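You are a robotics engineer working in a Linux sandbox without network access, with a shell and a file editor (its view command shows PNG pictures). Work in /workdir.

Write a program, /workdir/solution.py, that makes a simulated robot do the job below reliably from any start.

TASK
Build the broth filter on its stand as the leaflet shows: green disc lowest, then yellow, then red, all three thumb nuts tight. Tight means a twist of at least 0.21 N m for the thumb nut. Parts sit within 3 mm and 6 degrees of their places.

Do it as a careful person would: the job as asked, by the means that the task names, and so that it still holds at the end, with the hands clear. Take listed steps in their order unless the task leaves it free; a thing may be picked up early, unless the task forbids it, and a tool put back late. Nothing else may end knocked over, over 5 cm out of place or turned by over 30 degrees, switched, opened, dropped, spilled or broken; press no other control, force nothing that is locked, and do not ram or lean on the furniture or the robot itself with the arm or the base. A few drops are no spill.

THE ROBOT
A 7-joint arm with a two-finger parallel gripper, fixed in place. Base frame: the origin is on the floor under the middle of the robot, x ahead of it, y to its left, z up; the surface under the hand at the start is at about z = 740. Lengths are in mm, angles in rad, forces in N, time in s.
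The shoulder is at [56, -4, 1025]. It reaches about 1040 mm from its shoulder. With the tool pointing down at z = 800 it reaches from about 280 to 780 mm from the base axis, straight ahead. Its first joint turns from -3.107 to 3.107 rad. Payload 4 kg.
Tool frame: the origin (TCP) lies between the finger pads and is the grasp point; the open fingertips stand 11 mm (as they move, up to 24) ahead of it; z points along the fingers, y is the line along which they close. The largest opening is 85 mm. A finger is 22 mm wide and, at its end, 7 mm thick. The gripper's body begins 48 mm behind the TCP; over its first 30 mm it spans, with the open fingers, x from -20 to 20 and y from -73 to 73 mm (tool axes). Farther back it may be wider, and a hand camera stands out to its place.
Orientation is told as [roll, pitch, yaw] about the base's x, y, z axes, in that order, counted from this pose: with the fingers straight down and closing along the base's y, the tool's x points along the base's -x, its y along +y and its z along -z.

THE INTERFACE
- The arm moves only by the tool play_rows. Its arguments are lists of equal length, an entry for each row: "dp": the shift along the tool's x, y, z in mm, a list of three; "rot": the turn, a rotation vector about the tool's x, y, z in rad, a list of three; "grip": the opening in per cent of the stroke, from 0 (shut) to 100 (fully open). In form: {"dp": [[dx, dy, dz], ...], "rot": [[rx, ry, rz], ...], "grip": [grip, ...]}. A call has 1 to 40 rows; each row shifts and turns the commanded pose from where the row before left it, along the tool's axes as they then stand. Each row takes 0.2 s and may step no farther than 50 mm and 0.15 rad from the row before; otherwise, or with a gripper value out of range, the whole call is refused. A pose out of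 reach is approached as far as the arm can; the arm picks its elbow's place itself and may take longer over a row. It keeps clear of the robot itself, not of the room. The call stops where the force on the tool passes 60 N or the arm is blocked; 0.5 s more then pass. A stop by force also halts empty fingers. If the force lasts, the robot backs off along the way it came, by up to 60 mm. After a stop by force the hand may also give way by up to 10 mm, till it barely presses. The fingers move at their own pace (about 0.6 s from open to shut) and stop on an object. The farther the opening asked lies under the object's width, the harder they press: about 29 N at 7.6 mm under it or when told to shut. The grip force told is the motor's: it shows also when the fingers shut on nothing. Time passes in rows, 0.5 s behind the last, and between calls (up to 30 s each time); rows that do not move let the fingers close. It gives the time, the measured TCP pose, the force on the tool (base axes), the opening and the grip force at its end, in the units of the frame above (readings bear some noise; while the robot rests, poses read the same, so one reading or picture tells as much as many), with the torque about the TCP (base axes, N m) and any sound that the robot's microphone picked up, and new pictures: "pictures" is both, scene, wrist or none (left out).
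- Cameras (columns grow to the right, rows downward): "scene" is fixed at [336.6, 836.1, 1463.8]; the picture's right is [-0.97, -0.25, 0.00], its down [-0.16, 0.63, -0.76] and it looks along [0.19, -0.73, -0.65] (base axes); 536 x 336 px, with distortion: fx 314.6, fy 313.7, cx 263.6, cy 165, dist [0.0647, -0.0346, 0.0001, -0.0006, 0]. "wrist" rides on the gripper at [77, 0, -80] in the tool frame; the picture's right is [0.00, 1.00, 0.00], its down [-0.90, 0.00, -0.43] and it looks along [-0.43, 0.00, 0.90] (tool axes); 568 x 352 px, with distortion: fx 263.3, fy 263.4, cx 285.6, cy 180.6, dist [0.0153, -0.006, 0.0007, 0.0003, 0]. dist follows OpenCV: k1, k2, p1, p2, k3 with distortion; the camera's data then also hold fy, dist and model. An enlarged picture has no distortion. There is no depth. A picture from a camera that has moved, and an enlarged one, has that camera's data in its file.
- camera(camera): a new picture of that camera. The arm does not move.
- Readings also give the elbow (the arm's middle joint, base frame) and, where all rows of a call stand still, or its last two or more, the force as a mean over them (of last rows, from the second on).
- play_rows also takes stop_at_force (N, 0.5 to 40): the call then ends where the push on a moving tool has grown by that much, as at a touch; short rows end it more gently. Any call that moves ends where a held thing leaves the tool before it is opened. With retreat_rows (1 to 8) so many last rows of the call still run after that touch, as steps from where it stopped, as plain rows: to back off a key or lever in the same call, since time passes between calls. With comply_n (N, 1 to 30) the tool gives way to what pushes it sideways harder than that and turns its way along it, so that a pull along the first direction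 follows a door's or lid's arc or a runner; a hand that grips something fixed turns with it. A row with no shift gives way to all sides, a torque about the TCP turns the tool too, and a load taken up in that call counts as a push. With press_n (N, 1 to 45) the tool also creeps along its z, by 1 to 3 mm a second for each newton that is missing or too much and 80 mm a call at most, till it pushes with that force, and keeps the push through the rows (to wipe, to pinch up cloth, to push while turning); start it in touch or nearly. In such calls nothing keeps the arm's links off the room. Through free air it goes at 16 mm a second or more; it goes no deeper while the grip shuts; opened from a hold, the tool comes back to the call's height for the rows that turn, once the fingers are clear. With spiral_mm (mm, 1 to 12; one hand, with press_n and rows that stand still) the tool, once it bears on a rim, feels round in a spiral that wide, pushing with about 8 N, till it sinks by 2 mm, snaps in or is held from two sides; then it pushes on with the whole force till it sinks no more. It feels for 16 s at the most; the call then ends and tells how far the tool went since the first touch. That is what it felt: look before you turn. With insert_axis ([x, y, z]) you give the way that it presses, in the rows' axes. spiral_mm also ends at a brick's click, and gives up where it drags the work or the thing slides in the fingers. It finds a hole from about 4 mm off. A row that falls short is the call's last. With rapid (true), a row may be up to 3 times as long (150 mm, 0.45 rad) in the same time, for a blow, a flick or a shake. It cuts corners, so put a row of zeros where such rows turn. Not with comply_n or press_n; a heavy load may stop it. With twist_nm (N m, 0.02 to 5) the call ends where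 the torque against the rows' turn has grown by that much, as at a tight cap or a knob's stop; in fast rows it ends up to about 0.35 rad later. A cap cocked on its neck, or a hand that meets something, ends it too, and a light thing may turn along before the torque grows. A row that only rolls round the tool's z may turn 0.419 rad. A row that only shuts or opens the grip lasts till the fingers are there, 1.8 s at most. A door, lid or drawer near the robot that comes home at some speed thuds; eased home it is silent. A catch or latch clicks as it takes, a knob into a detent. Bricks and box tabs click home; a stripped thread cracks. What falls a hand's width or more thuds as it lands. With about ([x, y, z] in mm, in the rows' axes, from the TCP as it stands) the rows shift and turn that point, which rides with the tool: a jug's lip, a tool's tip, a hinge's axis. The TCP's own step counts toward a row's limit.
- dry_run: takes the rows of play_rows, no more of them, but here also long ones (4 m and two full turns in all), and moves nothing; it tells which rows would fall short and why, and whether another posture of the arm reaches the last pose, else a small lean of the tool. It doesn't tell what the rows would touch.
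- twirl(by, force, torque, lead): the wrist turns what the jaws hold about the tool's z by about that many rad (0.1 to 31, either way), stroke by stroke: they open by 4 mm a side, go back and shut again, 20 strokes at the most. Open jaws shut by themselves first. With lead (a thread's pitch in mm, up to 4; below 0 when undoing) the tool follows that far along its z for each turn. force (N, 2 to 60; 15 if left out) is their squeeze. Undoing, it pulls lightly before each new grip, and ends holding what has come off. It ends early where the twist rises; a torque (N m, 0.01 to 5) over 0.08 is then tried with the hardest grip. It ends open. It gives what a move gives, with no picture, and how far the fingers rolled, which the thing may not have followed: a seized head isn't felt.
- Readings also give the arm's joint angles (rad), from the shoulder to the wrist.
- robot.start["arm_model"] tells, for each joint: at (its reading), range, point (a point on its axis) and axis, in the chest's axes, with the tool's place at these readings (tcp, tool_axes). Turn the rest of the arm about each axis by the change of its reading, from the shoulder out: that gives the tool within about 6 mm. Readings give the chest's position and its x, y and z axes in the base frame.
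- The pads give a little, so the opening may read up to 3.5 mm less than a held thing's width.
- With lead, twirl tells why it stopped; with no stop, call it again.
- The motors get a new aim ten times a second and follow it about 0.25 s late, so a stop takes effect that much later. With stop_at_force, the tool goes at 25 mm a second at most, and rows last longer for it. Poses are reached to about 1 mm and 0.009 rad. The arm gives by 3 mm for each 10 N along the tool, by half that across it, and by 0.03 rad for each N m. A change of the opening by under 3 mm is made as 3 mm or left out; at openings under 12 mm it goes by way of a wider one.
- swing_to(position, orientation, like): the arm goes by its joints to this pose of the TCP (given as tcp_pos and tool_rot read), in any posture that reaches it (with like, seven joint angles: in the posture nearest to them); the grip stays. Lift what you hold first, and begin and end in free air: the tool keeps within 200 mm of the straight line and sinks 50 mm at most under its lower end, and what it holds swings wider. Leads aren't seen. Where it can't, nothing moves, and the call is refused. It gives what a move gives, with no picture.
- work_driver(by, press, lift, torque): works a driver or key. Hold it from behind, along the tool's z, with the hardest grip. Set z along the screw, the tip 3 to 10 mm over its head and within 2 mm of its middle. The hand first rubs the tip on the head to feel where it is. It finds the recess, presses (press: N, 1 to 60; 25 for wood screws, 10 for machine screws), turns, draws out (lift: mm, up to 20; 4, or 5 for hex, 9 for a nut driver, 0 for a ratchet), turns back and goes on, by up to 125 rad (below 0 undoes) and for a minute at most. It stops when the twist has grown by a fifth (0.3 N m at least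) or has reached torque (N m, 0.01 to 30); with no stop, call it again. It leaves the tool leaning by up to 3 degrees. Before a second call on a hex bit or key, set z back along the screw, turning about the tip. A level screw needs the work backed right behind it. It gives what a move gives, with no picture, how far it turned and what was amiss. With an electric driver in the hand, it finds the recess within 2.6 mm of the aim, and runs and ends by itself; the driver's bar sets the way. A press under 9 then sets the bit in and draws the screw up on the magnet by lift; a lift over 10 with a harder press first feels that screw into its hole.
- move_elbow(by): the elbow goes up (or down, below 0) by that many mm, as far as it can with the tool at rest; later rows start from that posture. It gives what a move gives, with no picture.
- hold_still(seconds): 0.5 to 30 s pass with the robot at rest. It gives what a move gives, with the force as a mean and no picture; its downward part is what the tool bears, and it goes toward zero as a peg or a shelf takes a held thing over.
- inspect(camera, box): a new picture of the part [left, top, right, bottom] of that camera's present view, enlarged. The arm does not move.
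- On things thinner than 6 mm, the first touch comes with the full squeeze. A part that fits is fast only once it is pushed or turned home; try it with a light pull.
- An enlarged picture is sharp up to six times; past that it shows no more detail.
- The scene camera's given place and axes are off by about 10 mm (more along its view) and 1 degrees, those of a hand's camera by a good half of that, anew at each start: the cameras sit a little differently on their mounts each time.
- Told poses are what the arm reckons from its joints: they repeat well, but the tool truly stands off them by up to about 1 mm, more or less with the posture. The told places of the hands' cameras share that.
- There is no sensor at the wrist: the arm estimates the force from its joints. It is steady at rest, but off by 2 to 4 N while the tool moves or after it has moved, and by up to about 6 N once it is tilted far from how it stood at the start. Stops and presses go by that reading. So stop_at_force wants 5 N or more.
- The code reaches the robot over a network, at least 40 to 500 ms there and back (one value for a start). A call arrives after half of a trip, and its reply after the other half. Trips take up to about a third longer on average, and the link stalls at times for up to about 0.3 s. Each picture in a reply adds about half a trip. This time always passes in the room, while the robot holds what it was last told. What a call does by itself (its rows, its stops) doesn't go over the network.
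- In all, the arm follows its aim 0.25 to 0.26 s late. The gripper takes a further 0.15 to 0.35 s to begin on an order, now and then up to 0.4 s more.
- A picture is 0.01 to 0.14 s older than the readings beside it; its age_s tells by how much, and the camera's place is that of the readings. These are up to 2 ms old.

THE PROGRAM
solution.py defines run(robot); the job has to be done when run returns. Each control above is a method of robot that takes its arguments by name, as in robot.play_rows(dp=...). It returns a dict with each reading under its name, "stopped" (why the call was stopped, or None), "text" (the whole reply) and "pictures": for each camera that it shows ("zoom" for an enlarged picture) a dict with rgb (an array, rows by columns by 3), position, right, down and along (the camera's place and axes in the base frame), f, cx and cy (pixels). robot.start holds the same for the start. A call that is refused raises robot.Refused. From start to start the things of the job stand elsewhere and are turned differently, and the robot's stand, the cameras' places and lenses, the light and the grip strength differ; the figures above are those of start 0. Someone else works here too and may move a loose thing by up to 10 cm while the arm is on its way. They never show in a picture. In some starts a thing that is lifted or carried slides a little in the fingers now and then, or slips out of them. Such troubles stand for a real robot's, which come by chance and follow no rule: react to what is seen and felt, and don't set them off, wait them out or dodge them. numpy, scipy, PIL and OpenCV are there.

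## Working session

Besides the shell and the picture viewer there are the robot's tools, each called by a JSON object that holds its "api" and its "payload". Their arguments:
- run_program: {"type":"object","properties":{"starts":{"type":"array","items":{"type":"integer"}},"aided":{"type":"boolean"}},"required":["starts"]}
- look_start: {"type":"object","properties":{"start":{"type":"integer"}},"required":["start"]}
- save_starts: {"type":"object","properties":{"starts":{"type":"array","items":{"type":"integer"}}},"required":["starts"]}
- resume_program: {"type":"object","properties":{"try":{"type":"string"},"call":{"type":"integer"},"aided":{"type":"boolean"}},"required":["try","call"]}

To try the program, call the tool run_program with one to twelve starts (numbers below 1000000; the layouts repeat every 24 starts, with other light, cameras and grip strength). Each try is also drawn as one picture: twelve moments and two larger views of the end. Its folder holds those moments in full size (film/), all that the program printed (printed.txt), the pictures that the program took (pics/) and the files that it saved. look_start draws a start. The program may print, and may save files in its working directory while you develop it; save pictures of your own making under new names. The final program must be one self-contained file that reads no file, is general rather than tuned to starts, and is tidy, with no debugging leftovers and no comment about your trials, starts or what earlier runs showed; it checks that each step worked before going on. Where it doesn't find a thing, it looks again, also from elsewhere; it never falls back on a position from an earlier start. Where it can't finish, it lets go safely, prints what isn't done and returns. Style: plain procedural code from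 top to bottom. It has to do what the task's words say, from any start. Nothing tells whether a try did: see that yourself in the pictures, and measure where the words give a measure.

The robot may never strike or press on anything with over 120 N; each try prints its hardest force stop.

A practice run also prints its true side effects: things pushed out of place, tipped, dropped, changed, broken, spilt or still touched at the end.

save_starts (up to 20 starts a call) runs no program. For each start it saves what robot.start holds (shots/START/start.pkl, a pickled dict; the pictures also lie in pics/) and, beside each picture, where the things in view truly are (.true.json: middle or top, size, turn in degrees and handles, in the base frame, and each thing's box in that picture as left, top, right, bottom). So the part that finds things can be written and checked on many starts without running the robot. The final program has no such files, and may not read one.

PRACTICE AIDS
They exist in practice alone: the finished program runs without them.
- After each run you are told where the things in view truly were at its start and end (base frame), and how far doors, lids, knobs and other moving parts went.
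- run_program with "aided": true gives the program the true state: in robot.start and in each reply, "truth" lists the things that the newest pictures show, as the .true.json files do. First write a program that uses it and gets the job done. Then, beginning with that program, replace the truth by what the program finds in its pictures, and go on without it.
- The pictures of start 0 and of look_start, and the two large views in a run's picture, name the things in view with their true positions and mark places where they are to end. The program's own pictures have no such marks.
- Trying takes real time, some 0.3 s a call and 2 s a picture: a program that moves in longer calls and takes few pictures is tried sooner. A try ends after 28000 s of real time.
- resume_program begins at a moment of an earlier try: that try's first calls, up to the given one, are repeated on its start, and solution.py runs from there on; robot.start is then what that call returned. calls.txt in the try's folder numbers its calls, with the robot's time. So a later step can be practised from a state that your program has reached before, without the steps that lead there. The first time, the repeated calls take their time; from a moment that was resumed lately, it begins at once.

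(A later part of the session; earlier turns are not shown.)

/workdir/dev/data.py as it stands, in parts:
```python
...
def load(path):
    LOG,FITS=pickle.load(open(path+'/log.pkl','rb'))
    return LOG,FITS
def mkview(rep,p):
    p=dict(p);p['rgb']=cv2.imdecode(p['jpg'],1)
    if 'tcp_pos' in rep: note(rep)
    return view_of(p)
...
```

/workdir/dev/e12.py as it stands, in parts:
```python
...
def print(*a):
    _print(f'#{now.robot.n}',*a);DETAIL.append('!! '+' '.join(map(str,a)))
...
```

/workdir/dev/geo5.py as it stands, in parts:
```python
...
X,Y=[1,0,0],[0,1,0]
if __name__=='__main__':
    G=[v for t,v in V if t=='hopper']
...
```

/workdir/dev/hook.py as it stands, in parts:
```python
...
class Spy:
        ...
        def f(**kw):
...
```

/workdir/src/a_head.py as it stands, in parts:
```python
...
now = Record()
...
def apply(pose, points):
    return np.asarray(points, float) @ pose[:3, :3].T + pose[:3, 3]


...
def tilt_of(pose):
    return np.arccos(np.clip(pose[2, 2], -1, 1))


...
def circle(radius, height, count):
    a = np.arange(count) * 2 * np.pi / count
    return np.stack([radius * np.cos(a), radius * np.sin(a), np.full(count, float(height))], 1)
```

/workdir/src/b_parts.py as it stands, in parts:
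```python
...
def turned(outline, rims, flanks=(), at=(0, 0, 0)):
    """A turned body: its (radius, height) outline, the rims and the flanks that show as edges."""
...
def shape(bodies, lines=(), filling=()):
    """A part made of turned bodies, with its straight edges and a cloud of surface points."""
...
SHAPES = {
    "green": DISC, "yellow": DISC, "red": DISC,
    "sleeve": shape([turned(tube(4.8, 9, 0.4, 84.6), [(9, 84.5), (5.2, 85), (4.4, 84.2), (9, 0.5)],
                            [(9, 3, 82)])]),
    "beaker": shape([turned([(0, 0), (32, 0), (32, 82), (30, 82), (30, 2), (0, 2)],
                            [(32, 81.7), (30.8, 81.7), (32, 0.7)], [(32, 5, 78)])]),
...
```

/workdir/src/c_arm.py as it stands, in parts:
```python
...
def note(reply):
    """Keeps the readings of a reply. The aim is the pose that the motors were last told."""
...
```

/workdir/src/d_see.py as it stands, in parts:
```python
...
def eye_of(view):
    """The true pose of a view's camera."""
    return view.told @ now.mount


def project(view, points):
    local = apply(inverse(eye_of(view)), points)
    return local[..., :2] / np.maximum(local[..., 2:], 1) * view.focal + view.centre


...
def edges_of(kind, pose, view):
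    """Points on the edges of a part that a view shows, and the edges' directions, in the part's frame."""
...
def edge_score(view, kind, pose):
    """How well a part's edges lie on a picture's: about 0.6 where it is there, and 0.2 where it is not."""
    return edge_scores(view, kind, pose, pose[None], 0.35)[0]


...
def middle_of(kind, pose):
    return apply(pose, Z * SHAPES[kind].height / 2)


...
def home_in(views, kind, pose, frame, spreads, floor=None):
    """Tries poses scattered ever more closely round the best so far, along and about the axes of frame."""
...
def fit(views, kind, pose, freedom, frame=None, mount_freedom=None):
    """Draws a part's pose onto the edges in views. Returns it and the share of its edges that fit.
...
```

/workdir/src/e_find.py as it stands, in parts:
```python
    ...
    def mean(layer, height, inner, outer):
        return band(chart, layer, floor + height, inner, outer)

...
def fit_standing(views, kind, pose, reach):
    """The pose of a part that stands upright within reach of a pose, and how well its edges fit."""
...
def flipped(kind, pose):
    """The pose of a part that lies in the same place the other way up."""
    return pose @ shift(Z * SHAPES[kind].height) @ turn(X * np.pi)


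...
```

```bash
cd /workdir && cat src/e_find.py; cat dev/pics.py dev/state.py dev/ed.py
```

```text
# ---------------------------------------------------------------- finding things

# Colours as log ratios of red to green and of green to blue, with the table's grey at zero.
HUES = {"red": (0.75, 0.03), "green": (-0.44, 0.37), "yellow": (0.16, 0.68), "blue": (-0.57, -0.41),
        "wood": (0.24, 0.37), "grey": (0.0, 0.02)}


def layers_of(view):
    """A picture's lightness and its likeness to each colour, and where the fingers leave it free."""
    rows, columns = view.rgb.shape[:2]
    pixels = np.stack(np.meshgrid(np.arange(1.5, columns, 4), np.arange(1.5, rows, 4)), -1)
    rays = np.dstack([(pixels - view.centre) / view.focal, np.ones(pixels.shape[:2])])
    free = cv2.resize(in_sight(view, apply(eye_of(view), 400 * rays)).astype(np.float32), (columns, rows))
    tone = np.log(cv2.GaussianBlur(view.rgb.astype(np.float32), (0, 0), 0.6) + 6)
    tone -= np.median(tone[free > 0.5][::7], axis=0)
    hue = cv2.GaussianBlur(tone[..., :2] - tone[..., 1:], (0, 0), 0.7)
    layers = {name: np.exp(-((hue - np.float32(at)) ** 2).sum(-1) / (2 * 0.17 ** 2)) for name, at in HUES.items()}
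    layers["light"] = np.clip(tone.mean(-1), -2.2, 0.7)
    layers["plate"] = layers["grey"] * np.clip(2 - np.abs(layers["light"] + 0.68) / 0.2, 0, 1)
    return layers, free


def chart_of(views, middle, reach, step):
    """A square map round a place, onto which the views are laid at any height."""
    ticks = np.arange(-reach, reach + step, step)
    return Record(views=views, layers=[layers_of(view) for view in views], step=step, laid={},
                  places=np.stack(np.meshgrid(middle[0] + ticks, middle[1] + ticks), -1))


def laid(chart, layer, height):
    """The sum of the views' layers on the level plane at a height, and how many views see each place."""
    if (layer, height) not in chart.laid:
        (x, y), total = chart.places[0, 0], 0
        plane = np.array([[chart.step, 0, x], [0, chart.step, y], [0, 0, TABLE + height], [0, 0, 1]])
        for view, (layers, free) in zip(chart.views, chart.layers):
            lens = np.array([[view.focal[0], 0, view.centre[0]], [0, view.focal[1], view.centre[1]], [0, 0, 1]])
            total = total + cv2.warpPerspective(
                np.dstack([layers[layer] * free, free]), lens @ inverse(eye_of(view))[:3] @ plane,
                chart.places.shape[:2], flags=cv2.INTER_LINEAR | cv2.WARP_INVERSE_MAP)
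        chart.laid[layer, height] = total
    return chart.laid[layer, height]


def offsets_of(chart, reach):
    """The offsets from a stencil's middle, as complex numbers."""
    ticks = np.arange(-np.ceil(reach / chart.step) - 1, np.ceil(reach / chart.step) + 2) * chart.step
    return ticks[None, :] + 1j * ticks[:, None]


def mean_under(chart, layer, height, stencil):
    """For each place, a layer's mean under a stencil; not a number where too little of it is seen."""
    sums = laid(chart, layer, height)
    stencil = (stencil / stencil.sum()).astype(np.float32)
    total = cv2.filter2D(sums, -1, stencil, borderType=cv2.BORDER_CONSTANT)
    covered = cv2.filter2D(np.minimum(sums[..., 1], 1), -1, stencil, borderType=cv2.BORDER_CONSTANT)
    return np.where(covered > 0.7, total[..., 0] / np.maximum(total[..., 1], 0.1), np.nan)


def band(chart, layer, height, inner, outer):
    """A layer's mean between two radii round each place."""
    at = offsets_of(chart, outer)
    stencil = np.clip(np.minimum(np.abs(at) - inner + (inner == 0) * 9, outer - np.abs(at)) / chart.step + 0.5, 0, 1)
    return mean_under(chart, layer, height, stencil)


def edge_field(chart, height):
    """The edges on a level plane as complex numbers: the angle is twice that of the way across them."""
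    sums = laid(chart, "light", height)
    light = sums[..., 0] / np.maximum(sums[..., 1], 0.1)
    slope = (cv2.Sobel(light, -1, 1, 0) + 1j * cv2.Sobel(light, -1, 0, 1)) / 8
    return slope ** 2 / (np.abs(slope) ** 2 + 0.03 ** 2)


def rim(chart, height, radius):
    """How much of a circle round each place shows as an edge."""
    edge, at = edge_field(chart, height), offsets_of(chart, radius + 4)
    stencil = np.exp(-0.5 * ((np.abs(at) - radius) / chart.step) ** 2)
    stencil = stencil * np.exp(2j * np.angle(at)) / stencil.sum()
    return cv2.filter2D(edge.real, -1, stencil.real) + cv2.filter2D(edge.imag, -1, stencil.imag)


def bar(chart, height):
    """How much each place looks like the middle of a lying sleeve, whose sides end where it does, and its heading."""
    edge = edge_field(chart, height) * cv2.erode(np.minimum(laid(chart, "light", height)[..., 1], 1), np.ones((3, 3)))
    headings, scores = np.radians(np.arange(0, 180, 6)), []
    for heading in headings:
        at = offsets_of(chart, 24) * np.exp(-1j * heading)
        lengthwise = -(edge * np.exp(-2j * heading)).real.astype(np.float32)

        def means(length, width, places):
            stencil = ((np.abs(at.real) < length / 2) & (np.abs(at.imag) < width / 2)).astype(np.float32)
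            mean = cv2.filter2D(lengthwise, -1, stencil / stencil.sum())
            steps = np.round(np.array(places) * np.exp(1j * heading) / chart.step)
            return np.array([np.roll(mean, (-int(step.imag), -int(step.real)), (0, 1)) for step in steps])

        flanks = means(26, 6, [along + 1j * side for along in (-27, 0, 27) for side in (-8, 8)])
        beyond, ends = means(20, 22, [-58, 58]), means(7, 12, [-43, 43])
        scores.append((flanks.min(0) + flanks.mean(0)) / 2 - np.maximum(beyond.max(0), 0) - 0.4 * ends.mean(0))
    return np.max(scores, axis=0), headings[np.argmax(scores, axis=0)]


def three_ears(chart, ear):
    """From a map of single ears: the weakest of three round each place, and the heading of one."""
    ear = cv2.dilate(np.nan_to_num(ear, nan=0).astype(np.float32), np.ones((3, 3), np.uint8))
    best, headings = np.full_like(ear, -1), np.zeros_like(ear)
    for heading in np.radians(np.arange(0, 120, 2)):
        steps = np.round(apply(turn(Z * heading), RODS) / chart.step).astype(int)
        score = np.min([np.roll(ear, (-y, -x), (0, 1)) for x, y, _ in steps], axis=0)
        headings[score > best], best = heading, np.maximum(score, best)
    return best, headings


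def oblong(chart, layer, height, length, width):
    """How well a rectangle of a layer stands out round each place, and the heading of its length."""
    at, scores = offsets_of(chart, np.hypot(length, width) / 2 + 30), []
    headings = np.radians(np.arange(0, 180, 6))
    for heading in headings:
        local = at * np.exp(-1j * heading)
        outside = np.maximum(np.abs(local.real) - length / 2, np.abs(local.imag) - width / 2)
        inner = np.minimum(mean_under(chart, layer, height, outside < 0),
                           mean_under(chart, layer, height, (outside < 0) & (outside > -16)))
        scores.append(inner - mean_under(chart, layer, height, (outside > 0) & (outside < 20)))
    scores = np.nan_to_num(scores, nan=-1)
    return scores.max(0), headings[scores.argmax(0)]


def likeness(chart, kind, floor):
    """For each place, how much it looks like a part standing at height floor (1 is clearly), and its heading."""
    def mean(layer, height, inner, outer):
        return band(chart, layer, floor + height, inner, outer)

    heading = np.zeros(chart.places.shape[:2])
    if kind in ("green", "yellow", "red"):
        signs = [(mean(kind, 24, 31, 37) - mean(kind, 13, 0, 20)) / 0.35, mean("grey", 13, 0, 16) / 0.4]
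    elif kind == "ring":
        wall = mean("light", 12, 33, 41)
        signs = [(mean("light", 2, 0, 20) - wall) / 0.45, (mean("light", 9, 52, 60) - wall) / 0.45,
                 mean("grey", 12, 33, 41) / 0.5]
    elif kind == "hopper":
        ear, heading = three_ears(chart, mean("blue", 22, 6, 11))
        signs = [mean("blue", 50, 33, 43) / 0.5, ear / 0.35]
    elif kind == "funnel":
        top = mean("light", 11, 6.5, 10.5)
        ear, heading = three_ears(chart, top - np.maximum(mean("light", 10, 0, 3.5), mean("light", 4, 16, 21)))
        signs = [ear / 0.2, (mean("light", 18, 8, 35) - mean("light", 5, 44, 60)) / 0.2]
    elif kind == "beaker":
        inside = mean("light", 82, 20, 27)
        signs = [rim(chart, floor + 82, 29.5) / 0.45, (mean("light", 82, 29, 33) - inside) / 0.12,
                 mean("grey", 82, 0, 36) / 0.6, (inside + 1.4) / 0.4]
    elif kind == "sleeve":
        top = mean("light", 85, 6, 8.5)
        signs = [(top - mean("light", 85, 0, 3)) / 0.6, (top + 0.9) / 0.4]
    elif kind == "stand":
        signs, heading = oblong(chart, "plate", floor + PLATE_TOP, 160, 180)
        signs = [signs / 0.4]
    else:
        signs, heading = oblong(chart, "wood", floor + BLOCK_TOP, *BLOCK)
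        signs = [signs / 0.4]
    signs = np.nan_to_num(signs, nan=0)
    return np.minimum(signs.min(0), 1.3) * (0.8 + 0.1 * np.clip(signs[0], 0, 4)), heading


def peaks_of(chart, score, heading, spacing, least, floor):
    """The highest places of a map, best first, as (score, pose)."""
    size, score = 2 * int(spacing / chart.step) + 1, score.astype(np.float32)
    peaks = np.nonzero((score >= cv2.dilate(score, np.ones((size, size), np.uint8))) & (score > least))
    found = [(score[at], shift([*chart.places[at], TABLE + floor]) @ turn(Z * heading[at])) for at in zip(*peaks)]
    return sorted(found, key=lambda one: -one[0])


def candidates(chart, kind, floor=0.0, least=0.5):
    """The likeliest places of a kind of part, best first, as (likeness, pose)."""
    score, heading = likeness(chart, kind, floor)
    chart.laid = {}
    return peaks_of(chart, score, heading, 18 if kind == "sleeve" else 50, least, floor)


def best_views(views, kind, pose, count):
    """Those views that show most of a part, nearest first."""
    cloud = apply(pose, SHAPES[kind].cloud)
    worth = [in_sight(view, cloud).mean() ** 3 * view.focal[0] / np.linalg.norm(eye_of(view)[:3, 3] - pose[:3, 3])
             for view in views]
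    return [views[i] for i in np.argsort(worth)[::-1][:count] if worth[i] > 0.3 * max(worth)]


def fit_standing(views, kind, pose, reach):
    """The pose of a part that stands upright within reach of a pose, and how well its edges fit."""
    spin = 0.1 if kind in ("funnel", "hopper", "stand", "block") else 0
    if kind != "stand" or reach < 8:
        pose = best_shift(views[0], kind, pose, reach)
    for blur in (2.5, 1.0) if spin else ():
        trials = np.array([pose @ shift([x * blur, y * blur, 0]) @ turn(Z * a * blur / 70)
                           for x in range(-4, 5) for y in range(-4, 5) for a in range(-4, 5)])
        pose = trials[sum(edge_scores(view, kind, pose, trials, 0.7 * blur) for view in views).argmax()]
    return fit(views, kind, pose, [3, 3, 0, 0, 0, spin])


def is_taken(pose, radius, others):
    """Whether a round part at a pose would lie within one of some other things."""
    for other in others:
        local = apply(inverse(other.pose), pose[:3, 3])
        if other.kind == "block":
            inside = np.all(np.abs(local[:2]) < np.array(BLOCK) / 2 + radius * 0.3) and local[2] < BLOCK_TOP / 2
        else:
            part = SHAPES[other.kind]
            inside = (np.linalg.norm(part.cloud[:, :2] - local[:2], axis=1).min() < 0.75 * radius
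                      or any(np.linalg.norm((local - b.at)[:2]) < b.outline[:, 0].max() for b in part.bodies))
        if inside:
            return True
    return False


def spot(chart, kind, known, count, floor=0.0):
    """Up to count upright things of a kind that a chart shows besides the known ones, on the table or the block."""
    block, found = [thing for thing in known if thing.kind == "block"], []
    for score, pose in candidates(chart, kind, floor):
        if (not 250 < np.linalg.norm(pose[:2, 3]) < 980 or is_taken(pose, 9 if kind == "sleeve" else 30, known)
                or (floor and not is_taken(shift(-Z * floor) @ pose, 0, block))):
            continue
        for guess in [pose @ turn(Z * half) @ shift(-X * 15) for half in (0, np.pi)] if kind == "stand" else [pose]:
            views = best_views(chart.views, kind, guess, 3)
            guess, quality = fit_standing(views, kind, guess, 2 * chart.step + 2)
            if kind == "stand":
                trials = np.array([shift([x, y, 0]) @ guess for x in range(-6, 7, 2) for y in range(-6, 7, 2)])
                quality = np.mean([edge_scores(view, "rods", guess, trials, 1).max() for view in views]) + quality / 4
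            found.append(loose(kind, guess, worth=score * quality))
        if len(found) >= count + 4:
            break
    return best_of([thing for thing in found if thing.worth > 0.33], 14)[:count]


def best_of(things, spacing):
    """Some finds, best first, without those that a better one stands in the way of."""
    chosen = []
    for thing in sorted(things, key=lambda thing: -thing.worth):
        if not is_taken(thing.pose, spacing, chosen):
            chosen.append(thing)
    return chosen


# ---------------------------------------------------------------- finding things that lie anyhow

TILTS = {"sleeve": (0, 90), "beaker": (0, 90, 180), "hopper": (0, 25, 100, 180), "funnel": (0, 25, 155, 180),
         "nut": (0, 30, 60, 90, 120, 150, 180)}


def size_of(kind):
    return np.hypot(SHAPES[kind].radius, SHAPES[kind].height / 2)


def flipped(kind, pose):
    """The pose of a part that lies in the same place the other way up."""
    return pose @ shift(Z * SHAPES[kind].height) @ turn(X * np.pi)


def point_under(view, pixel, height):
    eye = eye_of(view)
    ray = eye[:3, :3] @ np.r_[(pixel - view.centre) / view.focal, 1]
    return eye[:3, 3] + ray * (height - eye[2, 3]) / min(ray[2], -0.05)


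def floors_at(point):
    """The heights of the level tops that a thing may rest on round a point."""
    if point[2] > TABLE + 70:
        return [point[2]]
    floors = [TABLE]
    for thing in things_of("block") + things_of("stand"):
        local = apply(inverse(thing.pose), point)[:2]
        if thing.kind == "block":
            top, outside = BLOCK_TOP, (np.abs(local) - np.array(BLOCK) / 2).max()
        else:
            top, outside = PLATE_TOP, (np.abs(local - PLATE_CORNERS.mean(0)[:2]) - [80, 90]).max()
        floors = floors * int(outside > -24) + [TABLE + top] * int(outside < 12)
    return floors


def unexplained(view):
    """Where a photo shows neither a finger nor a known thing."""
    free = layers_of(view)[1]
    for thing in now.things:
        for body in SHAPES[thing.kind].bodies:
            rims = np.vstack([body.at + circle(radius + 2, height, 16) for radius, height in body.outline])
            pixels = np.clip(project(view, apply(thing.pose, rims)), -4000, 4000).astype(np.int32)
            cv2.fillConvexPoly(free, cv2.convexHull(pixels), 0)
    return free


def strayed_by(point):
    """How far a point lies outside the area that the things span; endless where the arm cannot take a thing."""
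    if not 240 < np.linalg.norm(point[:2]) < 1000:
        return np.inf
    return max(0.0, (now.area[:, :2] @ point[:2] + now.area[:, 2]).max())


def lying_sleeves(view):
    """Rough poses of sleeves that a photo may show lying, likeliest first."""
    chart = chart_of([view], point_under(view, view.centre, TABLE), 420, 2.0)
    chart.layers = [(chart.layers[0][0], unexplained(view))]
    found = peaks_of(chart, *bar(chart, 12), 30, 0.5, 12)
    return [pose @ turn(Y * np.pi / 2) @ shift(-Z * SHAPES["sleeve"].height / 2) for _, pose in found
            if strayed_by(pose[:3, 3]) < 250]


def strangers(view, kind):
    """Places where a photo shows something of a part's size that no known thing accounts for, with a score."""
    du, dv = slopes_of(view, 1)
    strength = (du ** 2 + dv ** 2).sum(-1)
    weight = cv2.erode(unexplained(view), np.ones((3, 3))) / (strength + max(0.04, 40 * np.median(strength)))
    middle = point_under(view, view.centre, TABLE)
    sigma = 0.5 * size_of(kind) * view.focal[0] / np.linalg.norm(middle - eye_of(view)[:3, 3])
    uu, uv, vv = (cv2.GaussianBlur((a * b).sum(-1) * weight, (0, 0), sigma) for a, b in ((du, du), (du, dv), (dv, dv)))
    corner = (uu + vv) / 2 - np.hypot((uu - vv) / 2, uv)
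    peaks = (corner >= cv2.dilate(corner, np.ones((2 * int(1.5 * sigma) + 1,) * 2))) & (corner > 0.02)
    alone = corner - 0.9 * cv2.GaussianBlur(corner, (0, 0), 4 * sigma)
    found = []
    for at in zip(*np.nonzero(peaks)):
        point = point_under(view, np.array(at[::-1], float), TABLE + 0.4 * size_of(kind))
        if strayed_by(point) < 250:
            found.append((alone[at] * (1 - strayed_by(point) / 500), point))
    return sorted(found, key=lambda one: -one[0])


def has_its_colour(view, kind, pose, table):
    """Whether a picture shows a part's colour where it would lie; table is the tone of the bare table."""
    radius, low, high = {"washer": (8, 2, 6), "nut": (10, 7, 14), "ring": (39, 4, 14), "hopper": (35, 10, 40),
                         "funnel": (33, 5, 20), "beaker": (25, 20, 70), "sleeve": (6, 10, 75)}.get(kind, (34, 6, 20))
    points = apply(pose, np.vstack([circle(radius, height, 24) for height in (low, high)]))
    points = points[in_sight(view, points)]
    if len(points) < 12:
        return False
    tone = np.median(sample(np.log(view.rgb.astype(np.float32) + 6), project(view, points)), axis=0) - table
    hue = tone[:2] - tone[1:]
    nearest = min(HUES, key=lambda name: np.linalg.norm(hue - HUES[name]))
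    if kind in ("green", "yellow", "red", "hopper"):
        return nearest == {"hopper": "blue"}.get(kind, kind)
    low, high = {"washer": (-0.25, 9), "funnel": (-0.25, 9), "nut": (-9, 0.15), "ring": (-9, -0.3)}.get(kind, (-9, 9))
    return nearest in ("grey", "wood") and low < tone.mean() < high


def match(view, kind, point, reach):
    """The attitude and place at which a part fits a picture best round a point, and how certain that is."""
    size, guesses = size_of(kind), []
    ticks = np.linspace(-reach, reach, 11)
    shifts = np.array([shift([x, y, 0]) for x in ticks for y in ticks])
    for floor in floors_at(point):
        place = point_under(view, project(view, point), floor + 0.4 * size) if point[2] > floor else point
        for tilt in np.radians(TILTS.get(kind, (0, 30, 60, 90))):
            count = max(1, round((16 if size > 30 else 12) * np.sin(tilt)))
            for heading in np.arange(count) * 2 * np.pi / count:
                for spin in np.radians(range(0, 120, 60 if count > 1 else 12) if kind in EARED else [0]):
                    pose = turn(Z * heading) @ turn(Y * tilt) @ turn(Z * spin)
                    pose = rested(kind, shift(place - middle_of(kind, pose)) @ pose, floor)
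                    scores = edge_scores(view, kind, pose, shifts @ pose, max(0.13 * reach, 0.09 * size))
                    guesses.append((scores.max(), count == 1, shifts[scores.argmax()] @ pose, floor))
    guesses.sort(key=lambda guess: -guess[0])
    best = (-1, None)
    for _, level, pose, floor in guesses[:5] + [guess for guess in guesses[5:] if guess[1]][:3]:
        spreads = [0.17 * size] * 2 + [0] + [0 if level else 0.16] * 2 + [0.16 * (kind in EARED or not level)]
        pose, score = home_in([view], kind, pose, np.eye(4), spreads, floor)
        score = (score + certainty(view, kind, pose)) / 2 + 0.06 * level + 0.06 * (pose[2, 2] > 0)
        best = max(best, (score, pose), key=lambda one: one[0])
    pose = flipped(kind, best[1]) if kind in SYMMETRIC and best[1][2, 2] < 0 else best[1]
    return pose, certainty(view, kind, pose)
# python dev/pics.py cols scale RUNdir:n[:kinds] ... : picture at or before call n, with the last fits drawn
exec(open('/workdir/dev/data.py').read())
cols=int(sys.argv[1]);sc=float(sys.argv[2]);ims=[];cache={}
for a in sys.argv[3:]:
    a=a.split(':');run=a[0] if '_' in a[0] else run.split('_')[0]+'_start'+a[0] if a[0] else run;n=int(a[1])
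    if run not in cache: cache={run:load('/workdir/runs/'+run)}
    LOG,FITS=cache[run];v=None
    for m,name,kw,rep,pics in LOG:
        if 'tcp_pos' in rep: note(rep)
        if pics and m<=n: last=(m,rep,pics,now.pose,now.gap)
    m,rep,pics,now.pose,now.gap=last
    v=mkview(rep,list(pics.values())[-1]);k=sc*min(568/v.rgb.shape[1],352/v.rgb.shape[0]);im=cv2.resize(v.rgb[...,::-1],None,fx=k,fy=k,interpolation=cv2.INTER_AREA);im=(255*(im/255.)**0.7).astype('u1')
    for kind in {f[1] for f in FITS if f[0]==m and f[1]!='conf'}:
        f=[f for f in FITS if f[1]==kind and f[0]==m][-1];now.mount=f[5]
        P,_=edges_of(kind,f[3],v)
        for u in project(v,apply(f[3],P))[::2]: cv2.circle(im,tuple(np.round((u+.5)*k-.5).astype(int).tolist()),0 if sc<.9 else 1,(0,0,255) if kind!='red' else (0,255,0),-1)
    cv2.putText(im,run.split('start')[1]+':'+str(m),(5,16),0,.5,(0,255,255),1)
    c=np.zeros((int(352*sc)+1,int(568*sc)+1,3),'u1');c[:im.shape[0],:im.shape[1]]=im[:c.shape[0],:c.shape[1]];ims.append(c)
while len(ims)%cols: ims.append(ims[0]*0)
cv2.imwrite('/tmp/m.png',np.vstack([np.hstack(ims[i:i+cols]) for i in range(0,len(ims),cols)]))
exec(open('/workdir/dev/data.py').read())
def state(run,label):
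    C=pickle.load(open(f'/workdir/runs/{run}/ckpt.pkl','rb'))
    for n,b in C.items():
        l,d=pickle.loads(b)
        if l==label: vars(now).update(d);now.slopes=[];return n
def sub(f,a,b,n=1):
    f='/workdir/src/'+f if '/' not in f else f
    s=open(f).read();assert a in s,(f,a);open(f,'w').write(s.replace(a,b) if n==0 else s.replace(a,b,n))
def redef(f,name,code):
    "replace top-level function name with code"
    import re
    f='/workdir/src/'+f if '/' not in f else f
    s=open(f).read();i=s.index('def '+name+'(')
    m=re.search(r'\n\n\n(?=\S)',s[i:]);j=i+m.start() if m else len(s.rstrip('\n'))
    code=code.strip('\n')
    open(f,'w').write(s[:i]+code+s[j:] if code else s[:i].rstrip('\n')+s[j:])
```

```bash
cd /workdir && ls runs/036_start6 runs/036_start6/film | head -40; cat runs/036_start6/printed.txt; cat runs/036_start11/printed.txt; cat dev/data.py
```

```text
runs/036_start6:
calls.txt
ckpt.pkl
detail.txt
film
film.png
log.pkl
match.pkl
pics
printed.txt
solution.py

runs/036_start6/film:
00_0s.png
01_72s.png
02_118s.png
03_197s.png
04_278s.png
05_444s.png
06_619s.png
07_899s.png
08_1055s.png
09_1314s.png
10_1533s.png
11_1845s.png
#156 funnel: the funnel is not where it was; trying again.
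#187 funnel: the funnel is not in the fingers; trying again.
#238 DROP green at [70.0, 668.0, 901.0]
#239 green: the green is not in the fingers; trying again.
#271 ring: the ring is not in the fingers; trying again.
#557 nut: the nut is not in the fingers; trying again.
#657 nut: the arm was stopped on its way (the held thing left the tool; the commanded pose is now the measured one); trying again.
#658 nut: the nut is not in the fingers; trying again.
#697 nut: the nut had shifted in the fingers; trying again.
#724 nut: the nut had shifted in the fingers; trying again.
#761 nut: the nut had shifted in the fingers; trying again.
#901 DONE
#903 cpu 191 calls 904
#331 washer: the washer is not where it was; trying again.
#378 washer: the washer did not go down to its seat; trying again.
#466 DROP nut at [573.0, 76.0, 939.0]
#467 nut: the nut is not in the fingers; trying again.
#512 nut: the stand is not where it was; trying again.
#561 nut: the nut had shifted in the fingers; trying again.
#637 nut: the nut had shifted in the fingers; trying again.
#668 nut: the nut had shifted in the fingers; trying again.
#791 DONE
#793 cpu 162 calls 794
import pickle,glob,sys,numpy as np,cv2
sys.path.insert(0,'/workdir')
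src=''.join(open(f).read() for f in sorted(glob.glob('/workdir/src/*.py')))
exec(compile(src,'src','exec'))
now.doubt=0.8;now.slopes=[];now.things=[];now.held=None
KIND={"filter stand":"stand","steel beaker":"beaker","funnel plate":"funnel","seal ring":"ring","fine filter disc":"green","medium filter disc":"yellow","coarse filter disc":"red","filter hopper":"hopper","long sleeve":"sleeve","thick washer":"washer","thumb nut":"nut"}
def load(path):
    LOG,FITS=pickle.load(open(path+'/log.pkl','rb'))
    return LOG,FITS
def mkview(rep,p):
    p=dict(p);p['rgb']=cv2.imdecode(p['jpg'],1)
    if 'tcp_pos' in rep: note(rep)
    return view_of(p)
def truth_of(rep):
    t=rep.get('truth')
    if t is None: return []
    return t['things'] if isinstance(t,dict) else t
def survey(s):
    path=[p for r in('008','009','010') for p in glob.glob(f'/workdir/runs/{r}_start{s}')][0]
    LOG,_=load(path);views=[];zooms=[];T=[];start=None
    now.mount=np.eye(4)
    for n,name,kw,rep,pics in LOG:
        if 'tcp_pos' in rep: note(rep)
        for t in truth_of(rep):
            if not any(t['name']==u['name'] and np.linalg.norm(np.array(t['centre'])-u['centre'])<5 for u in T): T.append(t)
        if name=='start': start=(rep,pics);learn_arm(rep)
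        if name=='camera': views.append(mkview(rep,pics['wrist']))
        if name=='inspect': zooms.append(mkview(rep,pics['zoom']))
    return views,zooms,T,start
def true_pose(t):
    k=KIND[t['name']];c=np.array(t['centre'],float);a=np.radians(t['yaw']+90)
    if k in('funnel','hopper'):
        # bbox centre is 19 mm toward the ear at yaw+90
        c=c-19*np.array([np.cos(a),np.sin(a),0])
    if k=='stand': c=c-15*np.array([np.cos(a),np.sin(a),0])
    c[2]=t['foot_top_z'][0]
    return k,shift(c)@turn(Z*a)
learn_arm(pickle.load(open('/workdir/shots/0/start.pkl','rb')))
```

```bash
cd /workdir && python dev/pics.py 3 0.8 036_start6:693 :697 :720 :757 :790 :895 11:557 :664 :785 && grep -n "conf nut\|study nut\|!!" runs/036_start6/detail.txt | tail -30
```

```text
157:   conf nut [493.0, 71.0, 760.0] tilt 0 True
159:   conf nut [662.0, 226.0, 748.0] tilt 0 True
160:   conf nut [648.0, 58.0, 748.0] tilt 0 True
303:!! funnel: the funnel is not where it was; trying again.
376:!! funnel: the funnel is not in the fingers; trying again.
493:!! DROP green at [70.0, 668.0, 901.0]
495:!! green: the green is not in the fingers; trying again.
550:!! ring: the ring is not in the fingers; trying again.
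1136:!! nut: the nut is not in the fingers; trying again.
1275:   conf nut [455.0, 353.0, 748.0] tilt 0 True
1320:!! nut: the arm was stopped on its way (the held thing left the tool; the commanded pose is now the measured one); trying again.
1322:!! nut: the nut is not in the fingers; trying again.
1339:   conf nut [480.0, 344.0, 748.0] tilt 0 True
1424:!! nut: the nut had shifted in the fingers; trying again.
1516:!! nut: the nut had shifted in the fingers; trying again.
1618:!! nut: the nut had shifted in the fingers; trying again.
1633:   conf nut [545.0, 331.0, 748.0] tilt 0 True
1800:!! DONE
1803:!! cpu 191 calls 904
```

View /tmp/m.png

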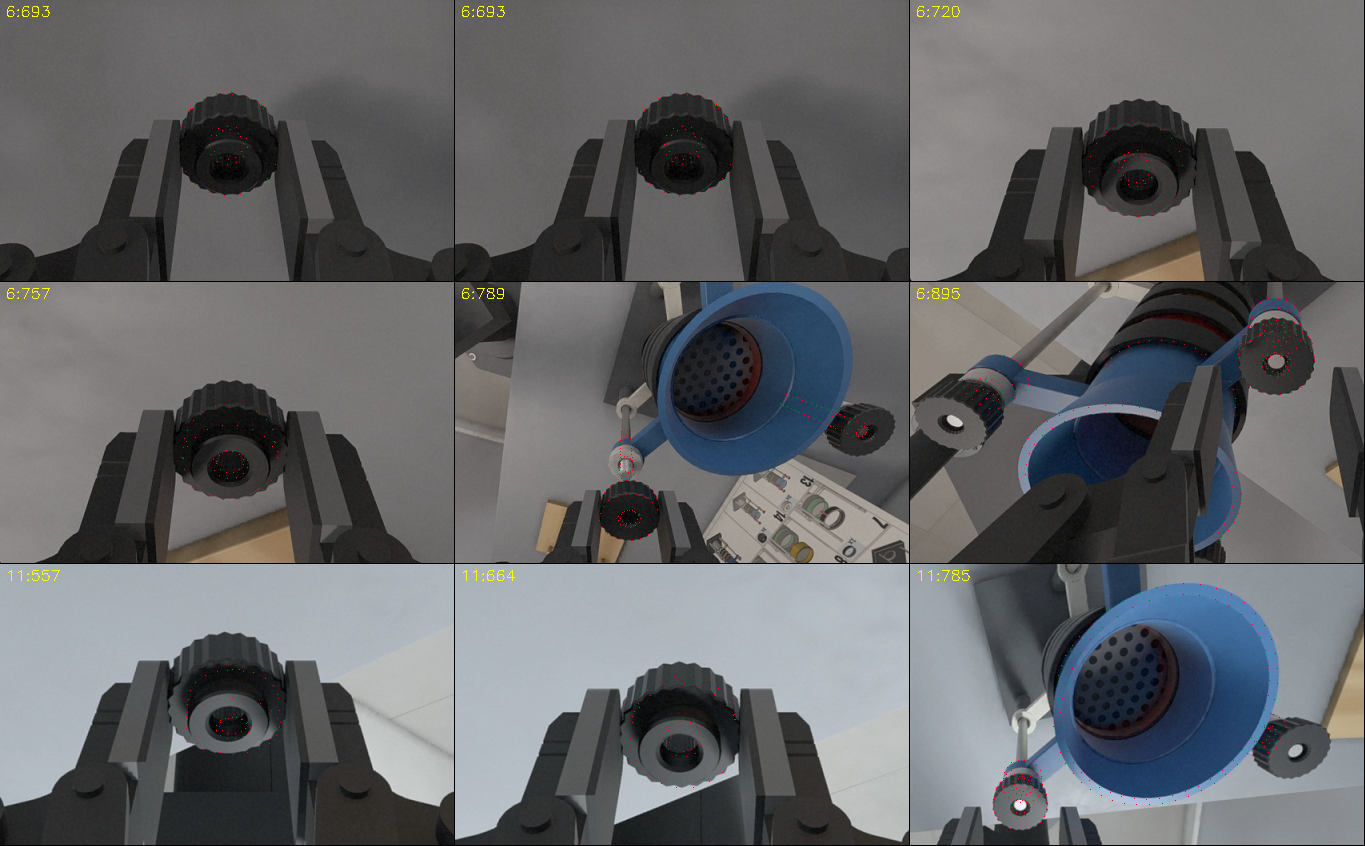

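```bash
cd /workdir && for r in runs/035_start* runs/036_start*; do echo "$r: $(grep -c . $r/printed.txt) | $(grep -E 'not in the fingers|DROP|not where it was' $r/printed.txt | sed -E 's/; trying again.//; s/: the [a-z]+ is not in the fingers/ LOST/; s/: the [a-z]+ is not where it was/ MOVED/; s/ at \[.*//' | tr '\n' ';')"; done; grep -h -B1 "left the tool" runs/03[56]_start*/detail.txt | grep -v "^--" | cut -c1-150 | head -60
```

```text
runs/035_start1: 5 | #294 ring LOST;#485 nut MOVED;
runs/035_start11: 9 | 
runs/035_start14: 4 | 
runs/035_start15: 9 | #111 sleeve LOST;#318 sleeve LOST;#629 sleeve MOVED;
runs/035_start17: 10 | #99 sleeve LOST;#485 sleeve MOVED;
runs/035_start22: 3 | #448 nut MOVED;
runs/035_start4: 3 | #157 ring MOVED;
runs/035_start5: 4 | 
runs/035_start6: 12 | #169 funnel LOST;#235 ring LOST;#255 ring LOST;
runs/035_start7: 6 | #454 nut MOVED;#499 nut LOST;
runs/036_start0: 8 | #334 DROP washer;#335 washer LOST;
runs/036_start11: 10 | #331 washer MOVED;#466 DROP nut;#467 nut LOST;#512 nut MOVED;
runs/036_start14: 16 | #294 DROP hopper;#295 hopper LOST;#514 ring LOST;#565 ring LOST;#608 ring LOST;
runs/036_start15: 14 | #95 DROP sleeve;#96 sleeve LOST;
runs/036_start17: 15 | #195 funnel LOST;#240 DROP green;#241 green LOST;
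runs/036_start3: 4 | #67 DROP sleeve;#68 sleeve LOST;
runs/036_start5: 5 | #322 DROP washer;#323 washer LOST;
runs/036_start6: 13 | #156 funnel MOVED;#187 funnel LOST;#238 DROP green;#239 green LOST;#271 ring LOST;#557 nut LOST;#658 nut LOST;
   #293 t577.9 play_rows n1  p[447.6, 552.8, 776.7] F[-0.9, -0.7, 1.7] g6.0 q3=-0.026 mean force: [-1.18, -0.46, 1.52]
   #294 t579.3 play_rows n4  p[447.8, 553.4, 811.3] F[-2.2, 0.1, -0.5] g0.0 q3=-0.028 stopped in row 4: the held thing left the tool; the commanded po
   fit#110 sleeve q0.18 e0.20 at [709.8, 130.6, 787.9] moved [-0.1, -0.0, 0.1] turn [-0.0, -0.0, -0.0]
   #111 t254.5 play_rows n26  p[659.1, 147.8, 931.9] F[0.4, -1.5, 1.7] g0.0 q3=0.082 stopped in row 6: the held thing left the tool; the commanded pos
   fit#98 sleeve q0.34 e0.47 at [384.2, -569.4, 786.9] moved [0.1, 0.1, -0.0] turn [-0.0, -0.0, -0.0]
   #99 t229.9 play_rows n40  p[376.0, -563.7, 1007.4] F[-0.5, 0.5, -0.5] g0.0 q3=0.175 stopped in row 5: the held thing left the tool; the commanded p
   #168 t349.6 play_rows n1  p[384.3, 180.9, 767.9] F[-1.2, 0.7, 0.6] g71.5 q3=0.229 mean force: [-0.97, 0.72, 0.04]
   #169 t351.1 play_rows n4  p[384.1, 180.6, 802.2] F[-1.4, 0.4, -0.7] g60.7 q3=0.278 stopped in row 4: the held thing left the tool; the commanded po
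   #234 t467.0 play_rows n1  p[-33.6, 588.2, 775.9] F[-1.2, 0.7, 1.6] g6.0 q3=-0.162 mean force: [-1.16, 0.72, 1.52]
   #235 t468.4 play_rows n4  p[-33.8, 588.3, 811.6] F[0.3, 0.6, 1.6] g0.0 q3=-0.148 stopped in row 4: the held thing left the tool; the commanded pose
   #254 t494.9 play_rows n1  p[337.0, 386.3, 938.2] F[2.4, 1.3, 3.3] g4.8 q3=-0.155 
   #255 t496.2 play_rows n6 {'stop_at_force': 8} p[335.7, 386.1, 928.5] F[0.3, -1.0, 3.5] g0.0 q3=-0.155 stopped in row 5: the held thing left the too
   fit#186 funnel q0.60 e0.67 at [389.5, 204.8, 740.7] moved [0.0, -0.0, -0.0] turn [0.0, -0.1, -0.0]
   #187 t363.4 play_rows n26  p[389.9, 205.8, 809.1] F[-0.4, 0.9, 0.3] g0.0 q3=0.195 stopped in row 1: the held thing left the tool; the commanded pos
   #270 t505.2 play_rows n1  p[-32.8, 589.1, 775.3] F[0.3, 0.8, 0.8] g6.0 q3=0.307 mean force: [0.24, 0.82, 0.72]
   #271 t506.8 play_rows n4  p[-33.2, 589.4, 810.8] F[0.8, 0.4, -0.1] g0.0 q3=0.312 stopped in row 4: the held thing left the tool; the commanded pose
   fit#556 nut q0.49 e0.69 at [491.6, 70.9, 786.5] moved [-0.0, -0.0, -0.1] turn [0.0, -0.1, -0.0]
   #557 t965.6 play_rows n20  p[402.2, 418.9, 1091.1] F[2.1, 1.2, -0.2] g0.0 q3=-0.215 heard: thud | stopped in row 18: the held thing left the tool; 
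   #656 t1278.4 play_rows n7  p[455.2, 353.6, 1049.9] F[0.3, 0.7, -0.1] g27.1 q3=-0.668 
   #657 t1281.0 swing_to n0  p[455.2, 353.9, 1049.8] F[-1.2, 1.3, -0.5] g0.0 q3=-0.031 heard: thud | stopped: the held thing left the tool; the comman
!! nut: the arm was stopped on its way (the held thing left the tool; the commanded pose is now the measured one); trying again.
```

```bash
cd /workdir && cat > dev/t_flip.py <<'EOF'
exec(open('/workdir/dev/data.py').read())
import os
def cases(run,kind):
    LOG,FITS=load(run);out=[]
    for m,name,kw,rep,pics in LOG:
        if 'tcp_pos' in rep: note(rep)
        if pics and name=='inspect':
            F=[f for f in FITS if f[0]==m and f[1]==kind]
            if F: out.append((m,mkview(rep,list(pics.values())[-1]),F[-1][3],F[-1][5],len(F)))
    return out
if __name__=='__main__':
    for run,n in (('036_start11',664),('036_start6',757),('036_start11',557)):
        for m,v,pose,mount,k in cases('runs/'+run,'nut'):
            if m==n:
                now.mount=mount
                res=[]
                for r in (7.5,8,8.5,9,9.5):
                  for hole in (4,):
                    SHAPES['nut']=shape([turned([(4.5, 0), (r, 0), (r, 5), (13.7, 5), (13.7, 16), (4.5, 16)],
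                         [(13.6, 15.7), (13.6, 5.2), (5.1, 16), (4, 15), (r, 0.3),(r,4.8),(4.3,0.2)], [(13.9, 6, 15)])])
                    p=flipped('nut',pose)
                    for sp in (3,1.5): p,s=home_in([v],'nut',p,np.eye(4),[sp,sp,sp,.04*sp,.04*sp,0])
                    p=fit([v],'nut',p,[1,1,1,.03,.03,0])[0]
                    print(run,n,r,round(edge_score(v,'nut',p),2),np.degrees(tilt_of(p)).round(),p[:3,3].round(1))
                    if r==8.5:
                        im=cv2.resize(v.rgb[...,::-1],None,fx=2,fy=2,interpolation=cv2.INTER_CUBIC);im=(255*(im/255.)**0.5).astype('u1')
                        P,_=edges_of('nut',p,v)
                        for u in project(v,apply(p,P)): cv2.circle(im,tuple(np.round(u*2+.5).astype(int).tolist()),1,(0,0,255),-1)
                        c=(project(v,middle_of('nut',p))*2).astype(int);cv2.imwrite(f'/tmp/f{n}.png',im[max(0,c[1]-220):c[1]+220,c[0]-220:c[0]+220])
    ims=[cv2.resize(cv2.imread(f'/tmp/f{n}.png'),(440,440)) for n in (664,757,557)];cv2.imwrite('/tmp/m.png',np.hstack(ims))
EOF
python dev/t_flip.py
```

```text
036_start11 664 7.5 0.44 136.0 [567.5  28.8 809.9]
036_start11 664 8 0.36 145.0 [554.9  27.4 801.2]
036_start11 664 8.5 0.38 152.0 [553.4  28.2 802.9]
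036_start11 664 9 0.41 139.0 [561.   27.3 805.8]
036_start11 664 9.5 0.4 143.0 [560.   26.7 806.1]
036_start6 757 7.5 0.32 153.0 [510.2 337.3 801.9]
036_start6 757 8 0.34 156.0 [506.2 334.  801.5]
036_start6 757 8.5 0.33 168.0 [508.  320.2 794.3]
036_start6 757 9 0.29 157.0 [510.  336.1 802.8]
036_start6 757 9.5 0.31 149.0 [509.5 334.4 800.6]
036_start11 557 7.5 0.4 162.0 [514.3  10.7 788.4]
036_start11 557 8 0.37 164.0 [512.2  11.2 787.2]
036_start11 557 8.5 0.43 150.0 [523.7  12.7 793.2]
036_start11 557 9 0.45 152.0 [515.7  13.  790.3]
036_start11 557 9.5 0.4 158.0 [522.9  11.1 794.4]
```

View /tmp/m.png

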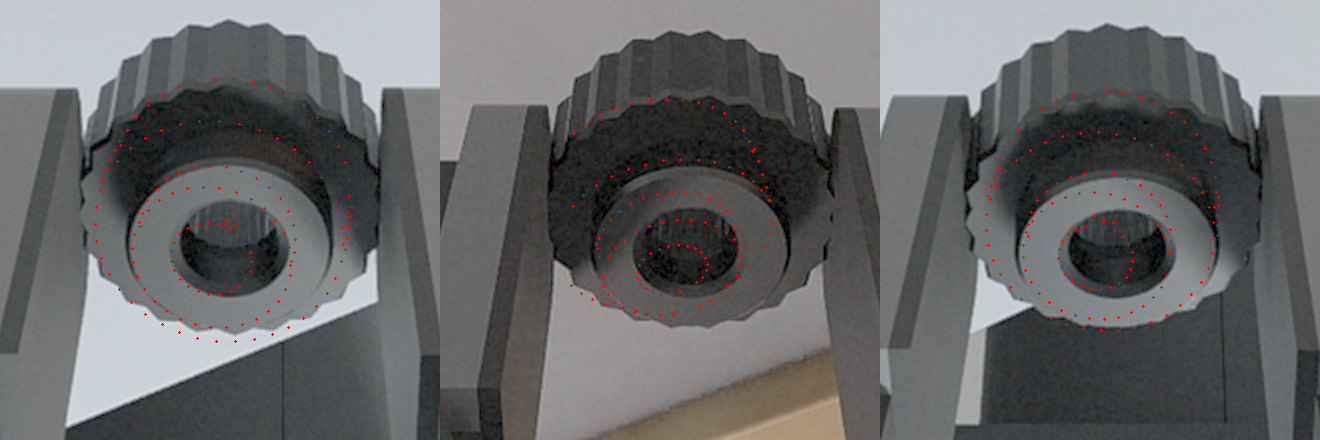

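```bash
cd /workdir && cat > dev/t_flip2.py <<'EOF'
__name__='x';exec(open('/workdir/dev/t_flip.py').read())
C=[]
for run in sorted(glob.glob('runs/036_start*')+glob.glob('runs/035_start[147]')):
    for m,v,pose,mount,k in cases(run,'nut'):
        if k==1 and abs(pose[2,2])>0.9999 and (abs(pose[2,3]-740)<.01 or abs(pose[2,3]-752)<.01): C.append((run,m,v,pose,mount))
for c in C: c[2].covers=[]
pickle.dump(C,open('/tmp/nuts.pkl','wb'))
for run,m,v,pose,mount in C:
    now.mount=mount
    a=fit_standing([v],'nut',pose,6)[0];b=fit_standing([v],'nut',flipped('nut',pose),6)[0]
    print(run[5:],m,'dist',np.linalg.norm(eye_of(v)[:3,3]-pose[:3,3]).round(),round(edge_score(v,'nut',a),2),round(edge_score(v,'nut',b),2))
EOF
python dev/t_flip2.py | awk '{printf "%s | ", $0; if(NR%3==0) print ""}'
```

```text
035_start1 418 dist 161.0 0.67 0.37 | 035_start1 420 dist 137.0 0.71 0.4 | 035_start1 432 dist 166.0 0.64 0.34 | 
035_start1 434 dist 137.0 0.69 0.39 | 035_start1 468 dist 167.0 0.58 0.35 | 035_start1 470 dist 138.0 0.59 0.36 | 
035_start1 520 dist 166.0 0.54 0.31 | 035_start1 522 dist 137.0 0.58 0.34 | 035_start4 356 dist 169.0 0.6 0.33 | 
035_start4 358 dist 141.0 0.62 0.34 | 035_start4 391 dist 170.0 0.55 0.28 | 035_start4 393 dist 142.0 0.58 0.33 | 
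035_start4 426 dist 166.0 0.56 0.32 | 035_start4 428 dist 139.0 0.58 0.29 | 035_start4 440 dist 169.0 0.63 0.34 | 
035_start4 442 dist 142.0 0.69 0.38 | 035_start7 399 dist 190.0 0.57 0.33 | 035_start7 401 dist 162.0 0.64 0.39 | 
035_start7 435 dist 192.0 0.57 0.35 | 035_start7 437 dist 164.0 0.58 0.36 | 035_start7 490 dist 202.0 0.63 0.42 | 
035_start7 492 dist 171.0 0.57 0.43 | 035_start7 511 dist 190.0 0.69 0.37 | 035_start7 513 dist 162.0 0.69 0.39 | 
036_start0 338 dist 418.0 0.59 0.42 | 036_start0 417 dist 186.0 0.67 0.39 | 036_start0 419 dist 159.0 0.7 0.38 | 
036_start0 454 dist 187.0 0.66 0.39 | 036_start0 456 dist 159.0 0.7 0.39 | 036_start0 489 dist 188.0 0.58 0.34 | 
036_start0 491 dist 160.0 0.63 0.34 | 036_start11 335 dist 413.0 0.55 0.41 | 036_start11 402 dist 190.0 0.63 0.35 | 
036_start11 404 dist 163.0 0.67 0.38 | 036_start11 460 dist 190.0 0.64 0.36 | 036_start11 462 dist 163.0 0.69 0.39 | 
036_start11 480 dist 187.0 0.63 0.41 | 036_start11 482 dist 161.0 0.62 0.4 | 036_start11 495 dist 191.0 0.63 0.35 | 
036_start11 497 dist 163.0 0.69 0.4 | 036_start11 566 dist 414.0 0.08 0.06 | 036_start11 569 dist 413.0 0.1 0.09 | 
036_start11 571 dist 415.0 0.11 0.09 | 036_start11 581 dist 191.0 0.48 0.5 | 036_start11 583 dist 163.0 0.5 0.55 | 
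036_start11 597 dist 188.0 0.46 0.49 | 036_start11 599 dist 163.0 0.5 0.56 | 036_start11 613 dist 188.0 0.46 0.49 | 
036_start11 615 dist 163.0 0.5 0.56 | 036_start11 640 dist 417.0 0.61 0.55 | 036_start11 643 dist 191.0 0.5 0.53 | 
036_start11 645 dist 163.0 0.53 0.56 | 036_start11 672 dist 414.0 0.06 0.05 | 036_start11 675 dist 414.0 0.04 0.05 | 
036_start11 677 dist 416.0 0.08 0.09 | 036_start11 687 dist 191.0 0.63 0.35 | 036_start11 689 dist 163.0 0.68 0.4 | 
036_start14 344 dist 352.0 0.55 0.37 | 036_start14 370 dist 343.0 0.56 0.39 | 036_start14 382 dist 344.0 0.57 0.4 | 
036_start3 75 dist 407.0 0.59 0.42 | 036_start3 412 dist 187.0 0.55 0.32 | 036_start3 414 dist 157.0 0.61 0.34 | 
036_start3 448 dist 183.0 0.62 0.34 | 036_start3 450 dist 154.0 0.6 0.35 | 036_start5 396 dist 188.0 0.6 0.33 | 
036_start5 398 dist 159.0 0.65 0.38 | 036_start5 440 dist 187.0 0.54 0.32 | 036_start5 442 dist 159.0 0.57 0.37 | 
036_start5 476 dist 187.0 0.63 0.35 | 036_start5 478 dist 160.0 0.67 0.37 | 036_start6 550 dist 174.0 0.66 0.38 | 
036_start6 552 dist 146.0 0.7 0.4 | 036_start6 569 dist 174.0 0.56 0.31 | 036_start6 571 dist 146.0 0.57 0.38 | 
036_start6 606 dist 174.0 0.55 0.32 | 036_start6 608 dist 146.0 0.57 0.36 | 036_start6 647 dist 175.0 0.4 0.45 | 
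036_start6 649 dist 146.0 0.43 0.52 | 036_start6 679 dist 174.0 0.52 0.57 | 036_start6 681 dist 147.0 0.54 0.58 | 
036_start6 700 dist 401.0 0.53 0.5 | 036_start6 703 dist 174.0 0.5 0.55 | 036_start6 705 dist 146.0 0.52 0.57 | 
036_start6 737 dist 395.0 0.58 0.54 | 036_start6 740 dist 174.0 0.49 0.53 | 036_start6 742 dist 146.0 0.52 0.59 | 
036_start6 765 dist 400.0 0.09 0.09 | 036_start6 768 dist 398.0 0.06 0.06 | 036_start6 771 dist 397.0 0.06 0.07 | 
036_start6 781 dist 174.0 0.63 0.36 | 036_start6 783 dist 145.0 0.68 0.38 | 
```

```bash
cd /workdir && cat > dev/t_flip3.py <<'EOF'
exec(open('/workdir/dev/data.py').read())
C=pickle.load(open('/tmp/nuts.pkl','rb'))
UP=[c for c in C if c[0].endswith('036_start11') and c[1] in(583,599,645) or c[0].endswith('036_start6') and c[1] in(649,681,705,742)]
OK=[c for c in C if (c[0][5:],c[1]) in(('035_start1',420),('035_start7',492),('036_start6',571),('036_start5',442),('035_start4',393),('036_start11',482))]
def ev(L):
    out=[]
    for run,m,v,pose,mount in L:
        now.mount=mount
        a=fit_standing([v],'nut',pose,6)[0];b=fit_standing([v],'nut',flipped('nut',pose),6)[0]
        out.append((edge_score(v,'nut',a),edge_score(v,'nut',b)))
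    return np.array(out)
for r,extra in ((8,[]),(8.5,[]),(9,[]),(8.5,[(4.6,0)]),(8.5,[(4.6,0),(8.5,4.8)]),(9,[(4.6,0),(9,4.8)]),(8.5,[(4,0.6)]),(8.5,[(5.1,0),(4,1)]),(8.7,[(4.7,0),(4,.7)]),(8.2,[(4.6,0)])):
    SHAPES['nut']=shape([turned([(4.5, 0), (r, 0), (r, 5), (13.7, 5), (13.7, 16), (4.5, 16)],
                         [(13.6, 15.7), (13.6, 5.2), (5.1, 16), (4, 15), (r, 0.3)]+extra, [(13.9, 6, 15)])])
    u,o=ev(UP),ev(OK);print(r,extra,'down',u.mean(0).round(2),(u[:,1]-u[:,0]).min().round(2),'up',o.mean(0).round(2),(o[:,0]-o[:,1]).min().round(2))
EOF
python dev/t_flip3.py
```

```text
8 [] down [0.51 0.56] 0.02 up [0.6  0.38] 0.14
8.5 [] down [0.51 0.57] 0.03 up [0.6  0.39] 0.15
9 [] down [0.51 0.57] 0.02 up [0.6 0.4] 0.15
8.5 [(4.6, 0)] down [0.51 0.62] 0.08 up [0.61 0.35] 0.13
8.5 [(4.6, 0), (8.5, 4.8)] down [0.51 0.59] 0.05 up [0.61 0.32] 0.18
9 [(4.6, 0), (9, 4.8)] down [0.51 0.61] 0.07 up [0.61 0.33] 0.18
8.5 [(4, 0.6)] down [0.51 0.61] 0.07 up [0.61 0.35] 0.14
8.5 [(5.1, 0), (4, 1)] down [0.51 0.65] 0.12 up [0.61 0.38] 0.13
8.7 [(4.7, 0), (4, 0.7)] down [0.51 0.64] 0.08 up [0.61 0.39] 0.11
8.2 [(4.6, 0)] down [0.51 0.63] 0.08 up [0.61 0.35] 0.12
```

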